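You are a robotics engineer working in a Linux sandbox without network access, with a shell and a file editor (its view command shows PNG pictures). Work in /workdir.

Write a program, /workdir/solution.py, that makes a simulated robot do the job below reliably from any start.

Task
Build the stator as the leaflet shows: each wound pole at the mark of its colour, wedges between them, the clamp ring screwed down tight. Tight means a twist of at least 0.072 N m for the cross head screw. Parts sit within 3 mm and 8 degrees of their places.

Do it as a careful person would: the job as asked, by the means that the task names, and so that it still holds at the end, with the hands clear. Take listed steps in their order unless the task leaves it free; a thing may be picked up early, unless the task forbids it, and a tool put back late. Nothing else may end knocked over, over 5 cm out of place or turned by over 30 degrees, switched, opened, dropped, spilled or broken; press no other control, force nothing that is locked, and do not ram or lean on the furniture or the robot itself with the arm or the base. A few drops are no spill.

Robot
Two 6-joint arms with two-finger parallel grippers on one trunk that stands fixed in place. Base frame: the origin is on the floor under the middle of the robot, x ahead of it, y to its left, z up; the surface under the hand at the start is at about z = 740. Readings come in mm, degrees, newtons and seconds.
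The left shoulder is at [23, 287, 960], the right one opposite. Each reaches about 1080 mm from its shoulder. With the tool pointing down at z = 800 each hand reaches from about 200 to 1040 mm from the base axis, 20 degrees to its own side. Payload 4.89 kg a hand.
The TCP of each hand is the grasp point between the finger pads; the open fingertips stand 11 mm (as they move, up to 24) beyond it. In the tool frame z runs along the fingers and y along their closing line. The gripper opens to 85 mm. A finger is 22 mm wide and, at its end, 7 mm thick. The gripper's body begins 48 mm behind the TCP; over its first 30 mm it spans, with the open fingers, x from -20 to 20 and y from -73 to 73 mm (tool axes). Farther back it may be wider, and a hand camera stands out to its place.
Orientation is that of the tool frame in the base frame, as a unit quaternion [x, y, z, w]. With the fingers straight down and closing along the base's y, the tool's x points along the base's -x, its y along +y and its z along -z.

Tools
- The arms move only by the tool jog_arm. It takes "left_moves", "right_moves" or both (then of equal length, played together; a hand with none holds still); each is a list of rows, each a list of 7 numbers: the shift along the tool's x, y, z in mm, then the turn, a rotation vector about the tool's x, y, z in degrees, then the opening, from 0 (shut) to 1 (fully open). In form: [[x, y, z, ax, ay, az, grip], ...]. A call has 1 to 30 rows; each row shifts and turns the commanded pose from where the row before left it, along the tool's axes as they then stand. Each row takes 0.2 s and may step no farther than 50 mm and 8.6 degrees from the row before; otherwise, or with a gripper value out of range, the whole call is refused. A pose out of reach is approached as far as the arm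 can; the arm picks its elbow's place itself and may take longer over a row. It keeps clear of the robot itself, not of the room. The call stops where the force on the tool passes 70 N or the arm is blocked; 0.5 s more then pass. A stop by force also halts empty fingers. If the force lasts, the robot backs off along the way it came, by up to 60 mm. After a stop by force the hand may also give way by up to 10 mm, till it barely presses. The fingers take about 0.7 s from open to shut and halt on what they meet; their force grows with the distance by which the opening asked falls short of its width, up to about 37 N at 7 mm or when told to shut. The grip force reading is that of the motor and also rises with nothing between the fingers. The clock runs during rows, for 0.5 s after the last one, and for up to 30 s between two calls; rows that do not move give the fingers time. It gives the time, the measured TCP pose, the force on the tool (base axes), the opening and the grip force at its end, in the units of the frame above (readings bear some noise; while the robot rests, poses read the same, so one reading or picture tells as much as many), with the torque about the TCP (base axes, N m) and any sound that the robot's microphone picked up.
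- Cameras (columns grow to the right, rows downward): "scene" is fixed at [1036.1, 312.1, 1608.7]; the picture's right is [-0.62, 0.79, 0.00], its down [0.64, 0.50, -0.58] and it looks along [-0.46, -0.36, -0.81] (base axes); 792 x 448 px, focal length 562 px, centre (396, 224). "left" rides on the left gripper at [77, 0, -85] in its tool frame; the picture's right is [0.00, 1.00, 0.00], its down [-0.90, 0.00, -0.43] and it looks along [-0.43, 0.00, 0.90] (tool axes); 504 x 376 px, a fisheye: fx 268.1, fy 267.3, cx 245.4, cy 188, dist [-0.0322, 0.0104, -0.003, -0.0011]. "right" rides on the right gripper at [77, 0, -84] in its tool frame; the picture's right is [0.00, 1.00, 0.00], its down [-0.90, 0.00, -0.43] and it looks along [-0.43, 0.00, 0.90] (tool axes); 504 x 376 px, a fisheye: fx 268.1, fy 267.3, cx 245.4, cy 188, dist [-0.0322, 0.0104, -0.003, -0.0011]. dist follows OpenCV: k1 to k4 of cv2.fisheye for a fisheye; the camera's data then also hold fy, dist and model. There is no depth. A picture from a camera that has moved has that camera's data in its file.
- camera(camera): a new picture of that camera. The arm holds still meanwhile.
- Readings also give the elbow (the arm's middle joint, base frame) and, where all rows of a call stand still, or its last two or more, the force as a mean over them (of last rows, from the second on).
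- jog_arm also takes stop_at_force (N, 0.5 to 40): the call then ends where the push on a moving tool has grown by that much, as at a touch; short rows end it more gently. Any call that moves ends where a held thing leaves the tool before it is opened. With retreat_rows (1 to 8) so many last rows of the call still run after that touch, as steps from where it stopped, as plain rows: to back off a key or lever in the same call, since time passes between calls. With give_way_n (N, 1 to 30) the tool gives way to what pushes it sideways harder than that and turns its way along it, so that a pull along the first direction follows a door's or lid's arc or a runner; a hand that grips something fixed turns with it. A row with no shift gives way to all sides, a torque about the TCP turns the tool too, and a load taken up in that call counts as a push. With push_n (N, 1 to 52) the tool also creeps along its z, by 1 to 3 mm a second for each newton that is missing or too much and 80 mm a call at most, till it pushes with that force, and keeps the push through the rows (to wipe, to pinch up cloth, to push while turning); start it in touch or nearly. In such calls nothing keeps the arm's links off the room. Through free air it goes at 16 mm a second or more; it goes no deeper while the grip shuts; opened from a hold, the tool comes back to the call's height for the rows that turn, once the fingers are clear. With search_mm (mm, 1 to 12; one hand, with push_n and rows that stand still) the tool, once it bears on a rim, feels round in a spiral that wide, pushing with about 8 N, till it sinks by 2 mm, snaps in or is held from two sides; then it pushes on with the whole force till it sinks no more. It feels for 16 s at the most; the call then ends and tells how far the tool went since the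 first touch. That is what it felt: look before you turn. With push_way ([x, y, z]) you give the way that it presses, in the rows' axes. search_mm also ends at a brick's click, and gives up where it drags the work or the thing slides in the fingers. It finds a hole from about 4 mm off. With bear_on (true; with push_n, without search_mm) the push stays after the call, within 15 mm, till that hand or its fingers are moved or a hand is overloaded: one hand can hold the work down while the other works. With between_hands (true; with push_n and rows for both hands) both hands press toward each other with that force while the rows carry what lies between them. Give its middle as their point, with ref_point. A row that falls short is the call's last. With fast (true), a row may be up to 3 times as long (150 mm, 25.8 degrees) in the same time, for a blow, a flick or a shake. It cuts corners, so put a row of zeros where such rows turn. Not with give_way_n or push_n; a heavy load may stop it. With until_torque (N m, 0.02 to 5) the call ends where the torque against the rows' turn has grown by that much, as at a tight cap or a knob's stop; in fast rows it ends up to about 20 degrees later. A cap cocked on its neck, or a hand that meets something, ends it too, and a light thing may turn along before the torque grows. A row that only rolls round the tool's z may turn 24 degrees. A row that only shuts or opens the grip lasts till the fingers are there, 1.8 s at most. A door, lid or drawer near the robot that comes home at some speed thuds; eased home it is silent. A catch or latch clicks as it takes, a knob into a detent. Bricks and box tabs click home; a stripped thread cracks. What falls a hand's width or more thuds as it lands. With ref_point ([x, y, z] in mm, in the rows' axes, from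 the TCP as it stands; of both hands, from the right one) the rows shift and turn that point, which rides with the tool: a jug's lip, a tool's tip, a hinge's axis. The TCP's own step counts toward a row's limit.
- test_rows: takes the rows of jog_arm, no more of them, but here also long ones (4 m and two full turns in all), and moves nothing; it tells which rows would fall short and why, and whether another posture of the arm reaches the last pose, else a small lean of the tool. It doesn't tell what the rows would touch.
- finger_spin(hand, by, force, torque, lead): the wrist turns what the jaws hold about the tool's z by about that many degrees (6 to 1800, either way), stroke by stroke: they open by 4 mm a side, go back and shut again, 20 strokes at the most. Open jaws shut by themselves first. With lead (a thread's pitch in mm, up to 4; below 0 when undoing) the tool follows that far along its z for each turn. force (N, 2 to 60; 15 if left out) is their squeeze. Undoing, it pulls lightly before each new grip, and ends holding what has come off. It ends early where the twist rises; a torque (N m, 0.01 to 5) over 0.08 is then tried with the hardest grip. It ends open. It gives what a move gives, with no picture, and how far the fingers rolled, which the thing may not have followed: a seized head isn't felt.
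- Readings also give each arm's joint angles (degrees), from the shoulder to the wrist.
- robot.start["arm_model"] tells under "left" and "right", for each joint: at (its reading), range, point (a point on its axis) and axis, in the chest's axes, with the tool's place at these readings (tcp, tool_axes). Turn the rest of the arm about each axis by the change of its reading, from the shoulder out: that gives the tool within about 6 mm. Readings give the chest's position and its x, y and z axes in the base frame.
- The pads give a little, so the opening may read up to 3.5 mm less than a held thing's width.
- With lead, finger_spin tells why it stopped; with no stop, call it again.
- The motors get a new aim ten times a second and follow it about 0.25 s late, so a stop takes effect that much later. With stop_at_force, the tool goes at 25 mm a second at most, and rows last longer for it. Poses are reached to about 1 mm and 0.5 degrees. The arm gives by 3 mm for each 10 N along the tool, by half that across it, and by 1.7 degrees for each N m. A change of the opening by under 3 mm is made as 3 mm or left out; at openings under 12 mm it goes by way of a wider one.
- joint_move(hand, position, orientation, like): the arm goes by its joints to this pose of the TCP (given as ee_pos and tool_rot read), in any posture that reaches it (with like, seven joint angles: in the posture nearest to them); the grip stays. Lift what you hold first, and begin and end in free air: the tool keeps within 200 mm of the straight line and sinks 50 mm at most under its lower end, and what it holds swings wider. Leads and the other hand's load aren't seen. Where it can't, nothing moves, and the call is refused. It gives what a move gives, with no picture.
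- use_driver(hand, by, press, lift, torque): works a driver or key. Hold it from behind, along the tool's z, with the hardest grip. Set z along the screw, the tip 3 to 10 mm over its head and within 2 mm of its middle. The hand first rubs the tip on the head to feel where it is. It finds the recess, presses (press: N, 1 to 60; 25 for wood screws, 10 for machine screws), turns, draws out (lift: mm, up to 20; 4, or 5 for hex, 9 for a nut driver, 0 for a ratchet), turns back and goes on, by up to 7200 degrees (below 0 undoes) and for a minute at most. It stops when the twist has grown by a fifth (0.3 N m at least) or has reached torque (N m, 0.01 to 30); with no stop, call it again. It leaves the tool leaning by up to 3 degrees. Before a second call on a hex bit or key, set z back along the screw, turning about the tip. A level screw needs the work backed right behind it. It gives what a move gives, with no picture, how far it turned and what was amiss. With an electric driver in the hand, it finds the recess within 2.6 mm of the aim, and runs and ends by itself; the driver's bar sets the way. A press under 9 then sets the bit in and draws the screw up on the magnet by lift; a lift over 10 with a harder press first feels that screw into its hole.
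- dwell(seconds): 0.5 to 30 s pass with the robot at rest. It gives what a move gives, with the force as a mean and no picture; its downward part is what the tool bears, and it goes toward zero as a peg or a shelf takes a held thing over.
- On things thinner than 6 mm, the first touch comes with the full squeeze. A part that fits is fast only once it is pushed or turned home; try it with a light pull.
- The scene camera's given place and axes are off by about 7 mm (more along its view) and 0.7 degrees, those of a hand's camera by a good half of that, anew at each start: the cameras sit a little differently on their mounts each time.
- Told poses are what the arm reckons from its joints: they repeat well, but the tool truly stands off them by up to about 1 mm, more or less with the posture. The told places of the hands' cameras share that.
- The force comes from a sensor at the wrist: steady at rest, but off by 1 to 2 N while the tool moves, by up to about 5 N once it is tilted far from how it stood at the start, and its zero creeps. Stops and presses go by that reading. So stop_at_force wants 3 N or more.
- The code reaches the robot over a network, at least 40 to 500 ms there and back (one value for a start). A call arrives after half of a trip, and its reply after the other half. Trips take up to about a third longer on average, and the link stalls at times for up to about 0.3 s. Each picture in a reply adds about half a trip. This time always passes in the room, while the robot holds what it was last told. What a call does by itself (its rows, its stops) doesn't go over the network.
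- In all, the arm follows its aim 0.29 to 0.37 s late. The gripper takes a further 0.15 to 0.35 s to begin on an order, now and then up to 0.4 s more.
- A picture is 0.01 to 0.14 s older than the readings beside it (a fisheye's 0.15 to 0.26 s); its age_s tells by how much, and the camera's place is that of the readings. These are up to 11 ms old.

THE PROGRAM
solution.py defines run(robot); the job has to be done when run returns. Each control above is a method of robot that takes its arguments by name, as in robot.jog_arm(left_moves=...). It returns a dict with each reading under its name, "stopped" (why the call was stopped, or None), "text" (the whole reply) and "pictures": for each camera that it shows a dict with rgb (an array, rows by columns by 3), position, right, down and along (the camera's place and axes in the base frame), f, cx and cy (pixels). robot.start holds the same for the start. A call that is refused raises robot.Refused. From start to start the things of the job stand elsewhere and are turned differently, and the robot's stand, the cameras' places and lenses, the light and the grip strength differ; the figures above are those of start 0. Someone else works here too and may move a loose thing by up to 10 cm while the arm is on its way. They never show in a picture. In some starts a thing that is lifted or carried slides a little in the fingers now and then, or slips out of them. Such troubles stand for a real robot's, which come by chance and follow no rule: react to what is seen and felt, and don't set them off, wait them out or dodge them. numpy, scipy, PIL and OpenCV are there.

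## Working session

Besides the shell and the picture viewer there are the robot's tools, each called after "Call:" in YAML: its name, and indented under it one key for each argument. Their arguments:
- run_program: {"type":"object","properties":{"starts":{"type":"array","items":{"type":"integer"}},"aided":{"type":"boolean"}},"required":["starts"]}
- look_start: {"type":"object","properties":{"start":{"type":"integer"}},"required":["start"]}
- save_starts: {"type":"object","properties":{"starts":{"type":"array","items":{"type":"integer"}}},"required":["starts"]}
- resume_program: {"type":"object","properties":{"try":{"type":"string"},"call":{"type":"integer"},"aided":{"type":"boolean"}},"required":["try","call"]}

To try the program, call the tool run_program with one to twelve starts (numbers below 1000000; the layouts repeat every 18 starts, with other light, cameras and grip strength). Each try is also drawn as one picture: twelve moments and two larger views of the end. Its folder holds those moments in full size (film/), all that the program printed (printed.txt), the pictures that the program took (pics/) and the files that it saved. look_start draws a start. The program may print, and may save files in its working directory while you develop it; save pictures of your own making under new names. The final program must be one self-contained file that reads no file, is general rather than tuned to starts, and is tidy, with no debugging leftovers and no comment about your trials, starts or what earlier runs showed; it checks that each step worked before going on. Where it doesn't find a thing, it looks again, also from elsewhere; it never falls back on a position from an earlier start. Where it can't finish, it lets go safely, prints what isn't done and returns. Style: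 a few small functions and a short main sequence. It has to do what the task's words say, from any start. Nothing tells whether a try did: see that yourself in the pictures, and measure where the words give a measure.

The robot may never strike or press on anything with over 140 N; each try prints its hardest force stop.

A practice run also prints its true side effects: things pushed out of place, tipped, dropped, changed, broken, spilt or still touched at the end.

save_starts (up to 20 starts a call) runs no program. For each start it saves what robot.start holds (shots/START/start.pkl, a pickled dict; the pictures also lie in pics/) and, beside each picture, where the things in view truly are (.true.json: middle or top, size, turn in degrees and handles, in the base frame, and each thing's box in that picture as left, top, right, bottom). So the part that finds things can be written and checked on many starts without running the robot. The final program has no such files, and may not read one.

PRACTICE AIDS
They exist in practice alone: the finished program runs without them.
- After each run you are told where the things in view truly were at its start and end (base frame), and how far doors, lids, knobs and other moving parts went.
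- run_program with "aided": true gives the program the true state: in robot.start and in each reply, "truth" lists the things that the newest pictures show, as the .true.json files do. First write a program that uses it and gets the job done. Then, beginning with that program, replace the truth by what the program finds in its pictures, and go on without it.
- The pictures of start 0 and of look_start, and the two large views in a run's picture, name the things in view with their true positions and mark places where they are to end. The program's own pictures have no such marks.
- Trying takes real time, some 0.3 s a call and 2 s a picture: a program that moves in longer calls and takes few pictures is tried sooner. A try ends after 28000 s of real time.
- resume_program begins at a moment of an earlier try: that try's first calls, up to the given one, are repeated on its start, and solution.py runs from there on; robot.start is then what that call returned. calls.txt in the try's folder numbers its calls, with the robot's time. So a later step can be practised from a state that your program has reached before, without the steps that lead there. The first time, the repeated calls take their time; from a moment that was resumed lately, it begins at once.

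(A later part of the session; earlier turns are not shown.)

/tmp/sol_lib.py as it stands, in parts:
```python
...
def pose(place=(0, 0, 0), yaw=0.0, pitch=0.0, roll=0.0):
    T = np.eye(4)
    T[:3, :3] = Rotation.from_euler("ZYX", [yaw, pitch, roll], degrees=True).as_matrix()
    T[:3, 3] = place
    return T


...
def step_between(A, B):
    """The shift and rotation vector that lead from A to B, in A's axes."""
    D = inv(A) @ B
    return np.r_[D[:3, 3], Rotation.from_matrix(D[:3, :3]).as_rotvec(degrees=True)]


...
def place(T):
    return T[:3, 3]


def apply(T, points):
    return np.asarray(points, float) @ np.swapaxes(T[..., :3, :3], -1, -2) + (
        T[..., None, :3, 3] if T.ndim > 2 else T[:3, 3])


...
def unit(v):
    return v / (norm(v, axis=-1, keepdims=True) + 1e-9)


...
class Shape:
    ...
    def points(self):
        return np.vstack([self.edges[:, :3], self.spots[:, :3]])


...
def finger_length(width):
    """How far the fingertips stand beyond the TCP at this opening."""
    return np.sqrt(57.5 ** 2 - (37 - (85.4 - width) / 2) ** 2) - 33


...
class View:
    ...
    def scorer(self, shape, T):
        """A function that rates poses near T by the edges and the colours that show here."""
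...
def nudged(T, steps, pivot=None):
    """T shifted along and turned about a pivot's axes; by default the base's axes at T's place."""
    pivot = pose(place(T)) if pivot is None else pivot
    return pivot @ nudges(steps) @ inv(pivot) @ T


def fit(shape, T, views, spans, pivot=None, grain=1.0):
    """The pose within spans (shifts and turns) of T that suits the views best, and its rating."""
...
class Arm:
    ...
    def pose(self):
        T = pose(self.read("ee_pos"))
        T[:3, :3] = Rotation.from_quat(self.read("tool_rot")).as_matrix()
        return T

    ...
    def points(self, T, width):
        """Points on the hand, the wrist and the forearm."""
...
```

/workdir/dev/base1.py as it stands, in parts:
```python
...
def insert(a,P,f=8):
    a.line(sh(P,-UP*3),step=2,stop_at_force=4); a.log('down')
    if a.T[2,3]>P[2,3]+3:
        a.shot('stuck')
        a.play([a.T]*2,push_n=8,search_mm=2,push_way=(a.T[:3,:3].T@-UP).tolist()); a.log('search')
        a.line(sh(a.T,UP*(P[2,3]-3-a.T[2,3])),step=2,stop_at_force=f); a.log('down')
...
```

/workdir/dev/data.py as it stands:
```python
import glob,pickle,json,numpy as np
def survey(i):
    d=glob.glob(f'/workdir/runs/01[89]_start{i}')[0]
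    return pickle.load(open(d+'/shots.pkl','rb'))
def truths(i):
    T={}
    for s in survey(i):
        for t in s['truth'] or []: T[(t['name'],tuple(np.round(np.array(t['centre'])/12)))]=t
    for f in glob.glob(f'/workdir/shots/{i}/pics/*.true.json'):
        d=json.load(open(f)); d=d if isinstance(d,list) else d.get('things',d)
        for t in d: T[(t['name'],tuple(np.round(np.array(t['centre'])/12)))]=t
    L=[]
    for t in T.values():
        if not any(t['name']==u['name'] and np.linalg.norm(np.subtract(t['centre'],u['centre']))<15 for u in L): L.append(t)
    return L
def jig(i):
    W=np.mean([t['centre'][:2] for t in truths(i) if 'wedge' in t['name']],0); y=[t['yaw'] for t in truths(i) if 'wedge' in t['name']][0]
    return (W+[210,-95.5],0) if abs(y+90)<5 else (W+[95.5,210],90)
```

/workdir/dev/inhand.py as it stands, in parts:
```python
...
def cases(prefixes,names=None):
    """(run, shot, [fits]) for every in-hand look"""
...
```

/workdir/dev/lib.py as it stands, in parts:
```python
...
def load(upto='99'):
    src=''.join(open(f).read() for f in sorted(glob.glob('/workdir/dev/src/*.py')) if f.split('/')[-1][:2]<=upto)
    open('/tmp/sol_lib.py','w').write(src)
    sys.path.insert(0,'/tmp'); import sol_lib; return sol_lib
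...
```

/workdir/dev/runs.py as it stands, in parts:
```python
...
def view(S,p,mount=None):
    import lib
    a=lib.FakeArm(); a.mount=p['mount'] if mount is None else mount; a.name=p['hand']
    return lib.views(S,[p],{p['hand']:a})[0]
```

View /tmp/o.png

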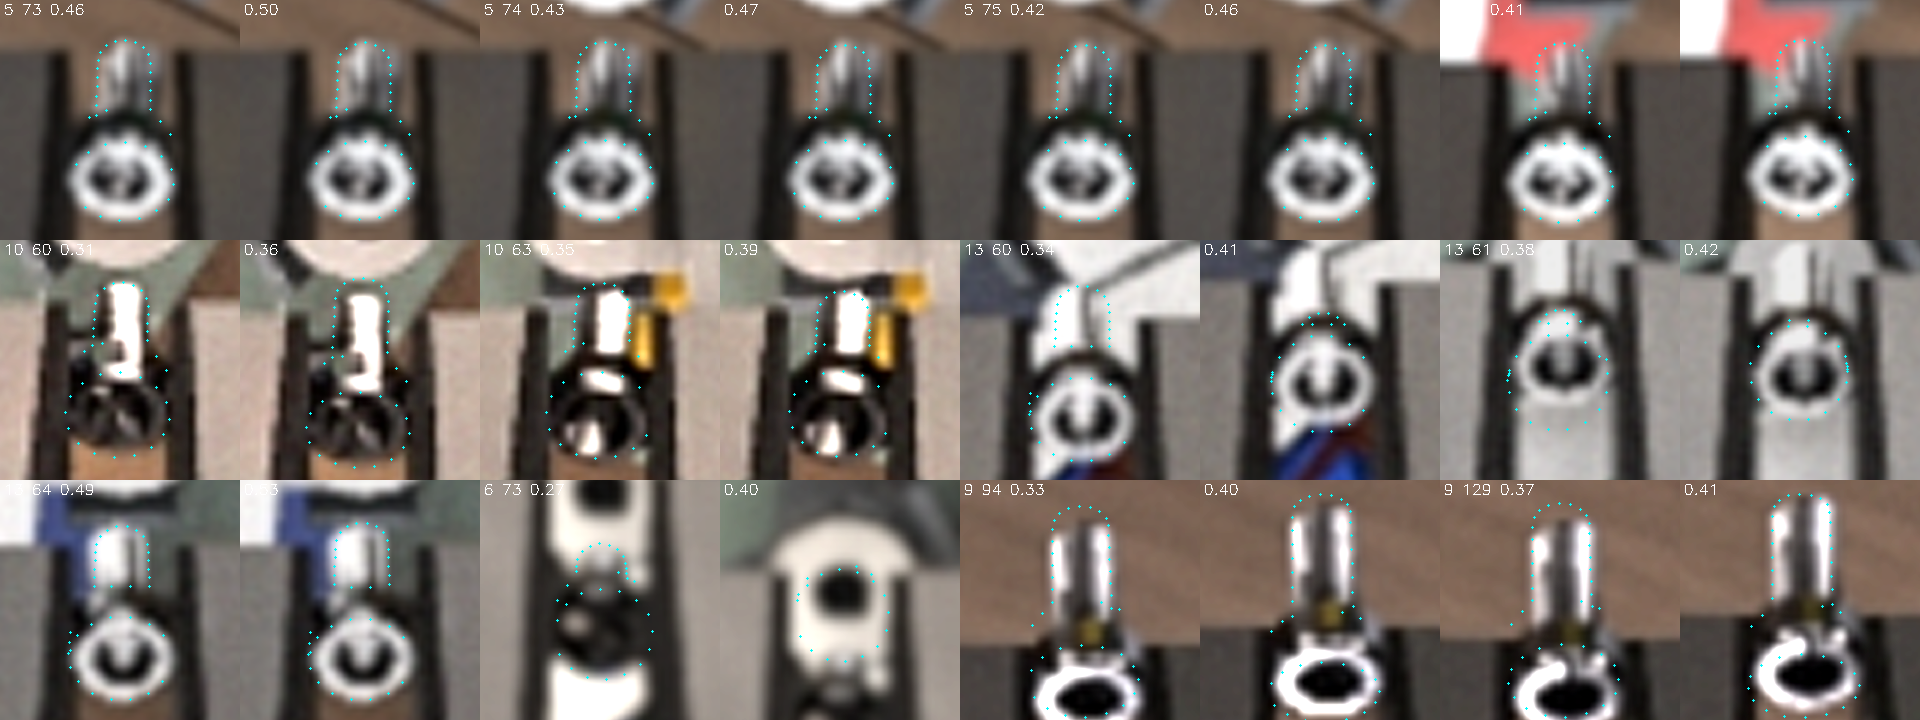

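```bash
cd /workdir/runs; for s in 9 6; do echo == $s; awk '/STATE screw/{f=1} f' 027_start$s/log.txt | grep -E 'PLAN|FIT (approach|bring/approach)|see_held screw|seeming|lower|FAIL|is_seated' | cut -c1-200 | awk '!/see_held/ || (++n%3==1)' | head -48; done
```

```text
== 9
[450 881s] PLAN screw [673.0, -246.0, 744.0] ('right', 0.0, [826.0, -157.0, 785.0], [4.0, 523.0, 782.0, -0.0, 0.0, 26.0])
[454 886s] FIT bring/approach screw pic [87] 0.27->0.35 d [2.1, 3.5, 0.0, 0.0, 0.0, 0.0] at [675.1, -242.9, 744.0] 0 | true cross hea d[-0.1, -1.1, -0.1] yaw -90.0 tilt 0 z [744.0, 762.0]
[454 886s] PLAN screw [675.0, -243.0, 744.0] ('right', 0.0, [826.0, -157.0, 785.0], [4.0, 526.0, 782.0, -0.0, 0.0, 26.0])
[461 899s] FIT see_held/see_held screw pic [88] 0.34->0.45 d [-0.7, -0.2, 0.0, -0.0, 0.0, -0.0] at [825.8, -158.2, 818.9] 0 | true cross hea d[0.2, 0.2, -0.0] yaw -90.0 tilt 1 z [819.0, 837.0]
[461 899s] FIT set_in/seeming_shift clamp ring pic [88] 0.63->0.67 d [0.1, 0.6, 0.0, 0.0, 0.0, 0.0] at [864.4, -90.3, 788.0] 90 | true clamp rin d[-12.8, 8.3, 0.0] yaw 30.0 tilt 0 z [788.0, 798.0]
[463 905s]   mv set_in/lower r 11 {'stop_at_force': 4} [827.5, -155.3, 823.5] F [-0.4, 0.0, 1.1] Mz 0.01 w 8.8 stopped in row 11 (right hand): the force on the tool changed by as much as was asked; th
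[467 910s] FIT is_seated/seeming_shift clamp ring pic [89] 0.59->0.62 d [-0.4, 0.8, 0.0, 0.0, 0.0, 0.0] at [863.9, -90.0, 788.0] 90 | true clamp rin d[-12.3, 8.0, 0.0] yaw 30.0 tilt 0 z [788.0, 798.0]
[467 910s] FIT bring/is_seated  pic [89] 0.34->0.42 d [0.3, -0.6, 0.0, 0.0, 0.0, -0.0] at [826.2, -156.5, 785.0] 0 | true cross hea d[0.8, 0.5, -6.1] yaw -89.0 tilt 0 z [785.0, 803.0]
[467 910s] FIT bring/is_seated  pic [89] 0.05->0.30 d [0.0, 0.0, -9.8, 0.0, 0.0, -0.0] at [825.9, -155.9, 789.2] 0 | true cross hea d[1.1, -0.1, -10.4] yaw -89.0 tilt 0 z [785.0, 803.0]
[467 910s] PLAN screw [674.0, -282.0, 744.0] ('right', 0.0, [826.0, -25.0, 785.0], [0.0, 515.0, 782.0, -0.0, 0.0, 30.0])
[471 915s] FIT bring/approach screw pic [90] 0.22->0.35 d [0.6, 1.7, 0.0, 0.0, 0.0, 0.0] at [674.4, -280.1, 744.0] 0 | true cross hea d[0.6, 0.1, -0.1] yaw -90.0 tilt 0 z [744.0, 762.0]
[471 915s] PLAN screw [674.0, -280.0, 744.0] ('right', 0.0, [826.0, -25.0, 785.0], [1.0, 516.0, 782.0, -0.0, 0.0, 29.0])
[479 929s] FIT see_held/see_held screw pic [91] 0.43->0.47 d [0.4, 0.1, 0.0, 0.0, -0.0, -0.0] at [827.2, -24.9, 819.5] 30 | true cross hea d[0.8, -0.1, -0.6] yaw -60.0 tilt 0 z [819.0, 837.0]
[479 929s] FIT set_in/seeming_shift clamp ring pic [91] 0.61->0.64 d [-0.3, -0.2, 0.0, 0.0, 0.0, 0.0] at [864.0, -91.1, 788.0] 90 | true clamp rin d[-12.4, 9.1, 0.0] yaw 30.0 tilt 0 z [788.0, 798.0]
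[481 934s]   mv set_in/lower r 11 {'stop_at_force': 4} [826.0, -25.7, 823.5] F [0.2, 0.4, 0.7] Mz 0.02 w 8.8 stopped in row 11 (right hand): the force on the tool changed by as much as was asked; the 
[485 939s] FIT is_seated/seeming_shift clamp ring pic [92] 0.66->0.67 d [-0.2, 0.2, 0.0, 0.0, 0.0, 0.0] at [864.1, -90.7, 788.0] 90 | true clamp rin d[-12.6, 8.7, 0.0] yaw 30.0 tilt 0 z [788.0, 798.0]
[485 939s] FIT bring/is_seated  pic [92] 0.21->0.33 d [1.2, -0.4, 0.0, 0.0, 0.0, -0.0] at [827.3, -25.3, 785.0] 30 | true cross hea d[-0.3, 1.3, -6.1] yaw -59.0 tilt 0 z [785.0, 803.0]
[485 939s] FIT bring/is_seated  pic [92] 0.09->0.19 d [0.0, -0.0, -9.7, 0.0, 0.0, -0.0] at [826.1, -24.9, 789.3] 30 | true cross hea d[0.9, 0.9, -10.4] yaw -59.0 tilt 0 z [785.0, 803.0]
[485 939s] PLAN screw [674.0, -316.0, 744.0] ('right', 15.0, [940.0, -91.0, 785.0], [-6.0, 451.0, 784.0, -12.0, 9.0, 35.0])
[489 945s] FIT bring/approach screw pic [93] 0.41->0.43 d [-0.1, 0.2, 0.0, 0.0, 0.0, 0.0] at [673.9, -316.2, 744.0] 0 
[489 945s] PLAN screw [674.0, -316.0, 744.0] ('right', 15.0, [940.0, -91.0, 785.0], [-6.0, 451.0, 784.0, -12.0, 9.0, 35.0])
[496 958s] FIT see_held/see_held screw pic [94] 0.25->0.33 d [-0.5, -0.3, 0.0, -0.0, 0.0, 0.0] at [939.0, -90.2, 819.9] 0 
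[496 958s] FIT set_in/seeming_shift clamp ring pic [94] 0.57->0.65 d [0.3, 0.6, 0.0, 0.0, 0.0, 0.0] at [864.6, -90.2, 788.0] 90 | true clamp rin d[-13.0, 8.2, 0.0] yaw 30.0 tilt 0 z [788.0, 798.0]
[498 962s]   mv set_in/lower r 11 {'stop_at_force': 4} [939.6, -90.6, 833.8] F [-0.7, -1.2, 2.6] Mz 0.06 w 8.8 stopped in row 6 (right hand): the force on the tool changed by as much as was asked; the
[500 964s] FIT see_held/see_held screw pic [95] 0.30->0.40 d [-1.3, -0.2, -0.0, -0.0, 0.0, -0.0] at [939.7, -91.0, 818.8] 0 
[500 964s] FIT set_in/seeming_shift clamp ring pic [95] 0.54->0.62 d [0.3, 0.7, 0.0, 0.0, 0.0, 0.0] at [864.6, -90.1, 788.0] 90 | true clamp rin d[-12.0, 8.1, 0.0] yaw 30.0 tilt 0 z [788.0, 798.0]
[504 971s]   mv set_in/lower r 11 {'stop_at_force': 4} [940.1, -89.1, 834.1] F [-0.2, -1.1, 2.3] Mz 0.06 w 8.8 stopped in row 6 (right hand): the force on the tool changed by as much as was asked; the
[506 972s] FIT see_held/see_held screw pic [96] 0.38->0.43 d [0.1, 0.2, 0.0, 0.0, -0.0, -0.0] at [940.1, -89.3, 818.2] 0 
[506 972s] FIT set_in/seeming_shift clamp ring pic [96] 0.50->0.62 d [0.2, 0.9, 0.0, 0.0, 0.0, 0.0] at [864.5, -89.9, 788.0] 90 | true clamp rin d[-11.9, 7.9, 0.0] yaw 30.0 tilt 0 z [788.0, 798.0]
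[508 976s]   mv set_in/lower r 11 {'stop_at_force': 4} [942.2, -89.9, 834.1] F [-0.2, -0.9, 2.3] Mz 0.06 w 8.8 stopped in row 5 (right hand): the force on the tool changed by as much as was asked; the
[510 978s] FIT see_held/see_held screw pic [97] 0.38->0.42 d [0.5, -0.1, 0.0, 0.0, 0.0, -0.0] at [942.5, -89.9, 818.4] 0 
[510 978s] FIT set_in/seeming_shift clamp ring pic [97] 0.49->0.62 d [0.4, 0.9, 0.0, 0.0, 0.0, 0.0] at [864.7, -89.9, 788.0] 90 | true clamp rin d[-12.1, 7.9, 0.0] yaw 30.0 tilt 0 z [788.0, 798.0]
[513 983s]   mv set_in/lower r 11 {'stop_at_force': 4} [938.4, -89.6, 833.9] F [-0.3, -0.9, 1.9] Mz 0.04 w 8.8 stopped in row 5 (right hand): the force on the tool changed by as much as was asked; the
[515 985s] FIT see_held/see_held screw pic [98] 0.41->0.44 d [-0.2, 0.2, 0.0, 0.0, 0.0, 0.0] at [938.3, -89.9, 818.9] 0 
[515 985s] FIT set_in/seeming_shift clamp ring pic [98] 0.50->0.62 d [0.5, 1.0, 0.0, 0.0, 0.0, 0.0] at [864.8, -89.8, 788.0] 90 | true clamp rin d[-12.2, 7.8, 0.0] yaw 30.0 tilt 0 z [788.0, 798.0]
[519 991s]   mv set_in/lower r 11 {'stop_at_force': 4} [939.3, -88.2, 834.0] F [0.4, -0.7, 1.9] Mz 0.07 w 8.8 stopped in row 6 (right hand): the force on the tool changed by as much as was asked; the 
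[521 993s] FIT see_held/see_held screw pic [99] 0.29->0.41 d [-0.4, -0.4, 0.0, 0.0, -0.0, -0.0] at [940.0, -88.3, 819.2] 0 
[521 993s] FIT set_in/seeming_shift clamp ring pic [99] 0.52->0.63 d [0.3, 0.9, 0.0, 0.0, 0.0, 0.0] at [864.6, -89.9, 788.0] 90 | true clamp rin d[-12.1, 7.9, 0.0] yaw 30.0 tilt 0 z [788.0, 798.0]
[523 997s]   mv set_in/lower r 11 {'stop_at_force': 4} [940.9, -90.9, 834.0] F [0.2, -0.6, 1.8] Mz 0.05 w 8.8 stopped in row 6 (right hand): the force on the tool changed by as much as was asked; the 
[525 999s] FIT see_held/see_held screw pic [100] 0.43->0.44 d [-0.1, 0.0, -0.0, -0.0, 0.0, -0.0] at [941.2, -91.1, 819.3] 0 
[525 999s] FIT set_in/seeming_shift clamp ring pic [100] 0.51->0.63 d [0.3, 1.0, 0.0, 0.0, 0.0, 0.0] at [864.6, -89.9, 788.0] 90 | true clamp rin d[-12.1, 7.9, 0.0] yaw 30.0 tilt 0 z [788.0, 798.0]
[527 1002s]   mv set_in/lower r 11 {'stop_at_force': 4} [939.8, -91.1, 833.9] F [-0.3, -0.7, 2.3] Mz 0.04 w 8.8 stopped in row 5 (right hand): the force on the tool changed by as much as was asked; th
[529 1004s] FIT see_held/see_held screw pic [101] 0.27->0.44 d [0.8, 0.3, 0.0, 0.0, -0.0, -0.0] at [940.2, -90.6, 818.4] 0 
[529 1004s] FIT set_in/seeming_shift clamp ring pic [101] 0.50->0.61 d [0.5, 1.0, 0.0, 0.0, 0.0, 0.0] at [864.8, -89.8, 788.0] 90 | true clamp rin d[-12.3, 7.8, 0.0] yaw 30.0 tilt 0 z [788.0, 798.0]
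[531 1008s]   mv set_in/lower r 11 {'stop_at_force': 4} [941.7, -88.8, 834.0] F [0.2, -0.4, 2.0] Mz 0.04 w 8.8 stopped in row 6 (right hand): the force on the tool changed by as much as was asked; the
[533 1010s] FIT see_held/see_held screw pic [102] 0.42->0.42 d [-0.0, 0.1, 0.0, 0.0, -0.0, -0.0] at [942.2, -88.7, 818.6] 0 
[533 1010s] FIT set_in/seeming_shift clamp ring pic [102] 0.52->0.62 d [0.4, 0.9, 0.0, 0.0, 0.0, 0.0] at [864.8, -89.9, 788.0] 90 | true clamp rin d[-12.2, 7.9, 0.0] yaw 30.0 tilt 0 z [788.0, 798.0]
[535 1014s]   mv set_in/lower r 11 {'stop_at_force': 4} [943.1, -89.4, 834.3] F [0.3, -0.8, 2.0] Mz 0.06 w 8.8 stopped in row 6 (right hand): the force on the tool changed by as much as was asked; the
== 6
[361 796s] PLAN screw [673.0, -248.0, 744.0] ('right', 0.0, [827.0, -155.0, 785.0], [4.0, 522.0, 782.0, -0.0, 0.0, 86.0])
[365 802s] FIT bring/approach screw pic [66] 0.11->0.33 d [2.7, 3.8, 0.0, 0.0, 0.0, 0.0] at [675.3, -243.8, 744.0] 0 | true cross hea d[-0.3, -0.2, -0.1] yaw -90.0 tilt 0 z [744.0, 762.0]
[365 802s] PLAN screw [675.0, -244.0, 744.0] ('right', 0.0, [827.0, -155.0, 785.0], [4.0, 526.0, 782.0, -0.0, 0.0, 86.0])
[372 816s] FIT see_held/see_held screw pic [67] 0.21->0.35 d [0.6, 0.9, -0.0, 0.0, -0.0, 0.0] at [826.1, -154.6, 819.6] 0 | true cross hea d[0.8, -1.4, -0.7] yaw -90.0 tilt 4 z [819.0, 838.0]
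[372 816s] FIT set_in/seeming_shift clamp ring pic [67] 0.66->0.68 d [-0.3, -0.6, -0.0, 0.0, 0.0, -0.0] at [865.2, -90.1, 788.0] 90 | true clamp rin d[-13.6, 8.1, 0.0] yaw 30.0 tilt 0 z [788.0, 798.0]
[374 822s]   mv set_in/lower r 11 {'stop_at_force': 4} [826.8, -155.7, 822.8] F [-5.1, -0.7, 0.7] Mz 0.02 w 8.6 stopped in row 11 (right hand): the force on the tool changed by as much as was asked; t
[378 828s] FIT is_seated/seeming_shift clamp ring pic [68] 0.61->0.64 d [-0.2, -0.7, -0.0, 0.0, 0.0, -0.0] at [865.3, -90.2, 788.0] 90 | true clamp rin d[-13.7, 8.2, 0.0] yaw 30.0 tilt 0 z [788.0, 798
[378 828s] FIT bring/is_seated  pic [68] 0.26->0.29 d [-1.1, 0.3, -0.0, 0.0, 0.0, 0.0] at [826.2, -155.7, 785.0] 0 | true cross hea d[0.8, -0.3, -6.1] yaw -85.0 tilt 0 z [785.0, 803.0]
[378 828s] FIT bring/is_seated  pic [68] 0.07->0.29 d [0.0, 0.0, -10.0, 0.0, 0.0, 0.0] at [827.3, -156.0, 789.0] 0 | true cross hea d[-0.3, 0.0, -10.2] yaw -85.0 tilt 0 z [785.0, 803.0]
[378 828s] PLAN screw [672.0, -283.0, 744.0] ('right', 0.0, [828.0, -24.0, 785.0], [0.0, 513.0, 782.0, -0.0, 0.0, 90.0])
[382 834s] FIT bring/approach screw pic [69] 0.09->0.37 d [3.8, 3.8, 0.0, 0.0, 0.0, 0.0] at [675.9, -279.5, 744.0] 0 | true cross hea d[-0.9, -0.5, -0.1] yaw -90.0 tilt 0 z [744.0, 762.0]
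[382 834s] PLAN screw [676.0, -279.0, 744.0] ('right', 0.0, [828.0, -24.0, 785.0], [1.0, 517.0, 782.0, -0.0, 0.0, 89.0])
[389 849s] FIT see_held/see_held screw pic [70] 0.28->0.35 d [-0.6, -0.4, -0.0, -0.0, -0.0, -0.0] at [827.6, -24.2, 819.1] 30 | true cross hea d[-0.6, -0.9, -0.2] yaw -60.0 tilt 6 z [819.0, 838.0]
[389 849s] FIT set_in/seeming_shift clamp ring pic [70] 0.61->0.64 d [-0.4, -0.6, -0.0, 0.0, 0.0, -0.0] at [865.1, -90.1, 788.0] 90 | true clamp rin d[-13.5, 8.1, 0.0] yaw 30.0 tilt 0 z [788.0, 798.0]
[392 857s]   mv set_in/lower r 11 {'stop_at_force': 4} [826.6, -24.1, 823.0] F [0.7, -0.1, -0.2] Mz 0.01 w 8.3 stopped in row 11 (right hand): the force on the tool changed by as much as was asked; th
[396 862s] FIT is_seated/seeming_shift clamp ring pic [71] 0.61->0.63 d [-0.2, -0.5, -0.0, 0.0, 0.0, -0.0] at [865.3, -90.0, 788.0] 90 | true clamp rin d[-13.7, 8.0, 0.0] yaw 30.0 tilt 0 z [788.0, 798
[396 862s] FIT bring/is_seated  pic [71] 0.34->0.39 d [-0.4, -0.3, -0.0, 0.0, 0.0, 0.0] at [826.9, -24.5, 785.0] 30 | true cross hea d[0.1, -0.5, -6.1] yaw -60.0 tilt 0 z [785.0, 803.0]
[396 862s] FIT bring/is_seated  pic [71] -0.07->0.30 d [0.0, -0.0, -12.0, 0.0, 0.0, 0.0] at [827.3, -24.1, 787.0] 30 | true cross hea d[-0.3, -0.9, -8.1] yaw -60.0 tilt 0 z [785.0, 803.0]
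[396 862s] PLAN screw [672.0, -321.0, 744.0] ('right', 15.0, [942.0, -90.0, 785.0], [2.0, 486.0, 784.0, -7.0, -13.0, 119.0])
[400 870s] FIT bring/approach screw pic [72] -0.02->0.44 d [2.8, 5.5, 0.0, 0.0, 0.0, 0.0] at [674.8, -315.6, 744.0] 0 
[400 870s] PLAN screw [675.0, -316.0, 744.0] ('right', 15.0, [942.0, -90.0, 785.0], [2.0, 491.0, 784.0, -7.0, -13.0, 118.0])
[407 885s] FIT see_held/see_held screw pic [73] 0.27->0.27 d [-0.1, -0.3, 0.0, 0.0, -0.0, -0.0] at [940.8, -89.2, 818.1] 30 
[407 885s] FIT set_in/seeming_shift clamp ring pic [73] 0.61->0.66 d [-0.7, -0.9, -0.0, 0.0, 0.0, -0.0] at [864.8, -90.4, 788.0] 90 | true clamp rin d[-13.3, 8.4, 0.0] yaw 30.0 tilt 0 z [788.0, 798.0]
[410 892s]   mv set_in/lower r 11 {'stop_at_force': 4} [929.9, -84.7, 834.0] F [1.0, -1.2, 1.7] Mz 0.05 w 8.6 stopped in row 11 (right hand): the force on the tool changed by as much as was asked; the
[414 897s] FIT is_seated/seeming_shift clamp ring pic [74] 0.61->0.64 d [-0.6, -0.9, -0.0, 0.0, 0.0, -0.0] at [864.9, -90.4, 788.0] 90 | true clamp rin d[-13.3, 8.4, 0.0] yaw 30.0 tilt 0 z [788.0, 798
[414 897s] FIT bring/is_seated  pic [74] 0.18->0.31 d [-1.0, 1.4, -0.0, 0.0, 0.0, 0.0] at [939.9, -89.1, 785.0] 30 
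[414 897s] FIT bring/is_seated  pic [74] 0.18->0.25 d [0.0, -0.0, 11.8, 0.0, 0.0, 0.0] at [940.9, -90.4, 810.8] 30 
```

```bash
cd /workdir/dev; cat > /tmp/d2.py <<'E'
import sys; sys.path.insert(0,'/workdir/dev')
import lib,runs,numpy as np,pickle
from numpy.linalg import inv,norm
S=lib.load(); K={k.name:k for k in S.PARTS}
C=pickle.load(open('/tmp/cases.pk','rb'))
for c in C:
    if not c['first'] or c['t'] is None or c['name'].split()[-1] not in sys.argv[1].split(','): continue
    p=c['p']; v=runs.view(S,p); sh=K[c['name']].shape; E=c['T']; tool=p['T']; t=c['t']
    closing=np.degrees(np.arctan2(-tool[0,1],tool[1,1])); pads=S.pose(S.apply(tool,(0,0,S.finger_length(p['width'])-6)),closing)
    T,s=S.fit(sh,E,[v],(1.5,1.5,0,0,0,0),pads)
    cen=S.nudged(E,S.step_between(pads,T@inv(E)@pads)*(0,1,0,1,0,0),pads)
    T2,s2=S.fit(sh,cen,[v],(0,0,6,0,5,0),pads)
    d1=S.step_between(pads,T@inv(E)@pads); d2=S.step_between(pads,T2@inv(E)@pads)
    mid=(sh.points.min(0)+sh.points.max(0))/2
    if 'pole' in c['name']: mid=np.array([1.3,0,28.5])
    e=[pads[:3,:3].T@(np.array(t['centre'])-S.apply(X,mid)) for X in (E,T,T2)]
    look=np.degrees(np.arccos(S.unit(S.place(v.camera)-S.place(pads))[2]))
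    L=[v.scorer(sh,X)(X[None])[0] for X in (T,T2)]
    print(c['run'][2:],p['n'],c['name'][:6],'view %2.0f'%look,'s %.2f %.2f %s'%(s,s2,'*' if s2>s+.02 else ' '),'near',np.round(d1[:2],1),'slide',np.round(d2[[2,4]],1),'| true tilt',t['tilt'],'dz %.1f'%(t['foot_top_z'][0]-E[2,3]),'ex',np.round([x[0] for x in e],1),'len',[int(l[1]) for l in L])
E
OMP_NUM_THREADS=1 python3 /tmp/d2.py pole
```

```text
6_start2 19 red po view 38 s 0.57 0.57   near [-0.7  1. ] slide [-1.   0.7] | true tilt 0 dz -0.0 ex [-0.3  0.4 -0.1] len [130, 130]
6_start5 16 red po view 39 s 0.57 0.58   near [-0.1 -0.1] slide [ 0.2 -1.4] | true tilt 0 dz 0.2 ex [1.6 1.6 1. ] len [142, 140]
6_start5 23 red po view 39 s 0.59 0.59   near [-0.6 -0.2] slide [-0.9 -0.3] | true tilt 0 dz 0.4 ex [0.7 1.4 0.6] len [146, 145]
6_start5 26 yellow view 54 s 0.52 0.54   near [ 0.  -0.6] slide [ 0.  -0.4] | true tilt 1 dz 0.3 ex [1.9 1.9 1.8] len [180, 180]
6_start5 32 yellow view 69 s 0.61 0.64 * near [-1.1  0.7] slide [-0.8  0.5] | true tilt 1 dz -0.2 ex [2.3 3.5 2.6] len [222, 220]
6_start5 37 blue p view 68 s 0.60 0.61   near [ 0.5 -1. ] slide [0.7 0.9] | true tilt 0 dz 0.7 ex [ 0.2 -0.3  0.6] len [216, 214]
6_start5 42 blue p view  6 s 0.54 0.57 * near [-0.5  0.4] slide [3.2 1. ] | true tilt 5 dz -1.2 ex [-1.5 -1.1 -1. ] len [35, 35]
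6_start5 44 blue p view 40 s 0.55 0.55   near [-0.6 -0.9] slide [-0.7 -0.3] | true tilt 0 dz 0.2 ex [1.1 1.7 1. ] len [129, 128]
7_start0 16 red po view 38 s 0.55 0.56   near [0.4 0.3] slide [ 0.4 -0.4] | true tilt 0 dz -0.5 ex [-0.1 -0.5 -0.3] len [138, 137]
7_start0 19 red po view 38 s 0.56 0.57   near [0.1 0.2] slide [-0.1 -0.6] | true tilt 1 dz 0.1 ex [-0.1 -0.2 -0.3] len [139, 138]
7_start0 22 yellow view 38 s 0.49 0.50   near [0.3 0.1] slide [ 0.4 -0.8] | true tilt 1 dz -0.1 ex [-1.1 -1.4 -1.5] len [140, 139]
7_start10 16 red po view 36 s 0.64 0.64   near [-0.6  0.1] slide [-0.8  0.3] | true tilt 0 dz -0.3 ex [0.1 0.7 0.2] len [141, 141]
7_start10 19 red po view 36 s 0.61 0.64 * near [0.6 0.9] slide [ 1.  -0.8] | true tilt 0 dz -0.4 ex [0.6 0.1 0.3] len [117, 118]
7_start10 22 yellow view 20 s 0.53 0.52   near [-0.8  0.3] slide [-1.5  0.7] | true tilt 1 dz -0.1 ex [-0.4  0.4 -0.1] len [96, 93]
7_start10 26 yellow view 35 s 0.55 0.54   near [0.4 0.1] slide [ 0.6 -0.4] | true tilt 0 dz -0.4 ex [ 0.3 -0.1  0.1] len [134, 134]
7_start10 30 blue p view 36 s 0.54 0.55   near [0.1 0.6] slide [ 0.1 -0.3] | true tilt 0 dz -1.1 ex [-1.3 -1.4 -1.4] len [123, 124]
7_start10 33 blue p view 66 s 0.56 0.56   near [-0.9 -1. ] slide [-0.5  2. ] | true tilt 1 dz -0.6 ex [0.3 1.2 1.3] len [203, 206]
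7_start11 19 red po view 38 s 0.63 0.60   near [-2.1  1.1] slide [-3.   1.6] | true tilt 0 dz 0.1 ex [-2.1 -0.  -1.4] len [138, 144]
7_start12 16 red po view 37 s 0.62 0.59   near [ 2.1 -1.3] slide [ 3.  -0.6] | true tilt 1 dz -0.0 ex [ 0.8 -1.3  0.6] len [115, 119]
7_start12 19 red po view 37 s 0.63 0.65   near [-0.3 -1.1] slide [-0.3  0.3] | true tilt 0 dz -0.7 ex [-1.4 -1.1 -1.2] len [126, 125]
7_start12 22 yellow view 36 s 0.53 0.51   near [-0.7  1.5] slide [-1.   1.1] | true tilt 0 dz -0.1 ex [-0.4  0.3  0.1] len [127, 127]
7_start12 25 yellow view 37 s 0.68 0.65   near [-1.8 -0.4] slide [-2.4  1.4] | true tilt 0 dz -0.5 ex [-1.6  0.2 -1. ] len [137, 137]
7_start12 28 blue p view 36 s 0.53 0.55   near [ 0.8 -0.6] slide [ 1.6 -0.4] | true tilt 0 dz 0.4 ex [-0.6 -1.4 -0.8] len [121, 122]
7_start12 39 blue p view 92 s 0.54 0.54   near [-0.8 -0.1] slide [-0.2 -0.2] | true tilt 0 dz -0.1 ex [0.3 1.1 0.2] len [215, 213]
7_start12 41 blue p view 36 s 0.52 0.52   near [ 2.  -1.2] slide [ 2.4 -1.4] | true tilt 0 dz 0.1 ex [ 0.5 -1.5 -0.1] len [115, 115]
7_start13 18 red po view 35 s 0.59 0.63 * near [-0.4  0.8] slide [-1.1 -0.5] | true tilt 0 dz -2.0 ex [0.3 0.7 0.1] len [127, 125]
7_start13 21 yellow view 36 s 0.67 0.69   near [0.3 0.6] slide [ 0.4 -0.4] | true tilt 1 dz -0.4 ex [-0.4 -0.7 -0.6] len [127, 126]
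7_start13 24 yellow view 36 s 0.62 0.62   near [0.2 0.4] slide [ 0.2 -0.4] | true tilt 1 dz -1.0 ex [-0.3 -0.5 -0.5] len [133, 133]
7_start13 27 blue p view 36 s 0.57 0.55   near [-0.8  0.5] slide [-0.8  0.7] | true tilt 0 dz -0.4 ex [0.1 0.9 0.4] len [127, 128]
7_start13 31 blue p view 81 s 0.51 0.59 * near [ 1.6 -0.2] slide [ 0.7 -1.1] | true tilt 2 dz 0.1 ex [ 0.9 -0.7  0.4] len [253, 238]
7_start13 33 blue p view 36 s 0.52 0.52   near [-0.1  0.1] slide [0.1 0.3] | true tilt 0 dz -0.3 ex [-0.1  0.   0. ] len [143, 143]
7_start14 16 red po view 35 s 0.64 0.62   near [ 1.9 -0.9] slide [ 2.7 -1.1] | true tilt 0 dz 0.6 ex [ 0.7 -1.2  0.3] len [114, 116]
7_start14 28 yellow view 35 s 0.52 0.53   near [0.3 0.9] slide [ 0.3 -0.4] | true tilt 0 dz -0.2 ex [ 0.  -0.3 -0.1] len [124, 123]
7_start14 40 blue p view 66 s 0.60 0.62 * near [0.7 0.5] slide [1.2 1.8] | true tilt 1 dz 0.2 ex [ 0.5 -0.1  1.4] len [210, 214]
7_start14 46 blue p view 80 s 0.57 0.62 * near [-2.9  0.3] slide [-2.3  1.4] | true tilt 1 dz -3.0 ex [-1.7  1.1 -1. ] len [246, 246]
7_start14 48 blue p view 36 s 0.60 0.57   near [-1.3  0.5] slide [-1.7  0.8] | true tilt 0 dz -0.5 ex [-1.   0.2 -0.7] len [129, 127]
7_start15 23 red po view 38 s 0.65 0.66   near [0.8 0.1] slide [1.  0.1] | true tilt 0 dz 0.2 ex [ 0.6 -0.2  0.7] len [146, 148]
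7_start15 26 red po view 38 s 0.64 0.66   near [ 0.4 -0.1] slide [1.  0.3] | true tilt 0 dz -0.0 ex [-0.1 -0.5  0.1] len [140, 143]
7_start15 29 yellow view 37 s 0.56 0.57   near [0.1 0.5] slide [0.9 0.3] | true tilt 1 dz -0.2 ex [-1.1 -1.2 -1. ] len [129, 130]
7_start15 32 yellow view 36 s 0.58 0.59   near [0.5 0.3] slide [1.4 0.2] | true tilt 1 dz -0.9 ex [0.8 0.3 0.9] len [150, 144]
7_start15 35 blue p view 68 s 0.68 0.69   near [ 0.1 -0.5] slide [ 0.1 -0.1] | true tilt 1 dz 0.3 ex [-0.3 -0.4 -0.3] len [210, 208]
7_start15 38 blue p view  7 s 0.46 0.54 * near [ 1.1 -0.1] slide [ 4.8 -4. ] | true tilt 1 dz -0.5 ex [-0.2 -1.3 -2.2] len [55, 43]
7_start15 73 blue p view  7 s 0.50 0.51   near [ 0.9 -0.3] slide [ 0.9 -3.1] | true tilt 0 dz -0.1 ex [ 0.  -0.9 -1.5] len [55, 41]
7_start15 108 blue p view 83 s 0.66 0.71 * near [-0.  -0.2] slide [0.2 0.5] | true tilt 1 dz -0.7 ex [0.2 0.2 0.5] len [256, 256]
7_start15 110 blue p view 38 s 0.59 0.55   near [-1.6 -0.2] slide [-1.5  1.7] | true tilt 0 dz 0.0 ex [-1.3  0.4 -0.6] len [148, 149]
7_start3 16 red po view 38 s 0.61 0.61   near [ 1.1 -1.1] slide [ 1.2 -1.6] | true tilt 0 dz 0.5 ex [1.9 0.8 1.2] len [126, 125]
7_start3 19 red po view 38 s 0.60 0.60   near [-1.5 -0.7] slide [-2.5  0. ] | true tilt 0 dz -0.2 ex [-0.5  1.1 -0.5] len [132, 129]
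7_start3 22 yellow view 38 s 0.47 0.47   near [ 0.1 -0.1] slide [ 0.3 -0.3] | true tilt 0 dz 0.3 ex [-0.3 -0.5 -0.4] len [144, 144]
7_start3 25 yellow view 39 s 0.57 0.57   near [-1.1  0.3] slide [-1.5  0.4] | true tilt 1 dz -0.6 ex [-0.3  0.8 -0.1] len [141, 140]
7_start3 28 blue p view 37 s 0.55 0.56   near [0.5 0.3] slide [1.2 0.1] | true tilt 0 dz 0.5 ex [ 0.  -0.5  0.1] len [143, 143]
7_start3 31 blue p view 53 s 0.59 0.60   near [ 0.8 -0.5] slide [ 0.8 -0.6] | true tilt 1 dz 0.2 ex [1.  0.2 0.7] len [174, 165]
7_start3 33 blue p view 38 s 0.56 0.51   near [-1.7 -0.7] slide [-2.   1.4] | true tilt 0 dz -0.2 ex [-0.6  1.1  0. ] len [136, 137]
7_start6 21 red po view 35 s 0.53 0.54   near [ 0.9 -0. ] slide [ 1.7 -1.2] | true tilt 1 dz 0.7 ex [ 0.2 -0.7 -0.3] len [136, 133]
7_start6 24 red po view 35 s 0.56 0.57   near [ 0.6 -0.1] slide [ 1.  -0.4] | true tilt 0 dz 0.5 ex [-0.4 -1.  -0.6] len [133, 133]
7_start6 27 yellow view 35 s 0.39 0.41   near [ 0.8 -0.8] slide [ 1.3 -0.3] | true tilt 0 dz 0.7 ex [-0.8 -1.6 -0.9] len [121, 124]
7_start6 30 yellow view 50 s 0.45 0.45   near [ 0.4 -0.7] slide [0.6 0.4] | true tilt 1 dz 0.5 ex [-0.7 -1.1 -0.5] len [162, 163]
7_start6 33 blue p view 66 s 0.53 0.53   near [0.9 1.1] slide [0.7 0.4] | true tilt 1 dz -0.1 ex [1.  0.2 1.2] len [209, 210]
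7_start6 38 blue p view 20 s 0.40 0.41   near [ 3.2 -0.6] slide [ 7.  -2.9] | true tilt 1 dz -0.4 ex [ 1.5 -1.8  0.2] len [61, 65]
7_start8 19 red po view 36 s 0.62 0.61   near [ 0.1 -0.5] slide [0.4 0.7] | true tilt 0 dz 0.1 ex [-1.4 -1.5 -1.1] len [132, 134]
7_start8 23 red po view 37 s 0.55 0.56   near [0.8 0.4] slide [ 1.  -0.5] | true tilt 0 dz 0.5 ex [-0.6 -1.4 -0.8] len [132, 132]
7_start9 18 red po view 37 s 0.63 0.63   near [-0.  -0.1] slide [0. 0.] | true tilt 1 dz -0.3 ex [0.3 0.3 0.3] len [146, 146]
7_start9 30 yellow view 37 s 0.45 0.47   near [-0.1 -0.1] slide [0.3 0.8] | true tilt 0 dz -0.5 ex [0.2 0.2 0.5] len [144, 146]
7_start9 33 yellow view 36 s 0.62 0.66 * near [ 1.1 -0.3] slide [ 2.  -0.1] | true tilt 0 dz 0.5 ex [-0.7 -1.8 -0.8] len [143, 145]
7_start9 36 blue p view 21 s 0.45 0.50 * near [-1.5  0.6] slide [-3.5  3.3] | true tilt 3 dz -5.3 ex [-2.7 -1.2 -1.1] len [88, 93]
7_start9 58 blue p view 52 s 0.59 0.61 * near [-0.  -0.7] slide [0.2 1.6] | true tilt 0 dz -0.1 ex [-0.  -0.   0.7] len [174, 176]
7_start9 61 blue p view 65 s 0.57 0.59   near [-0.5 -1.4] slide [-0.4  2.4] | true tilt 0 dz -1.1 ex [-0.9 -0.4  0.3] len [202, 203]
```

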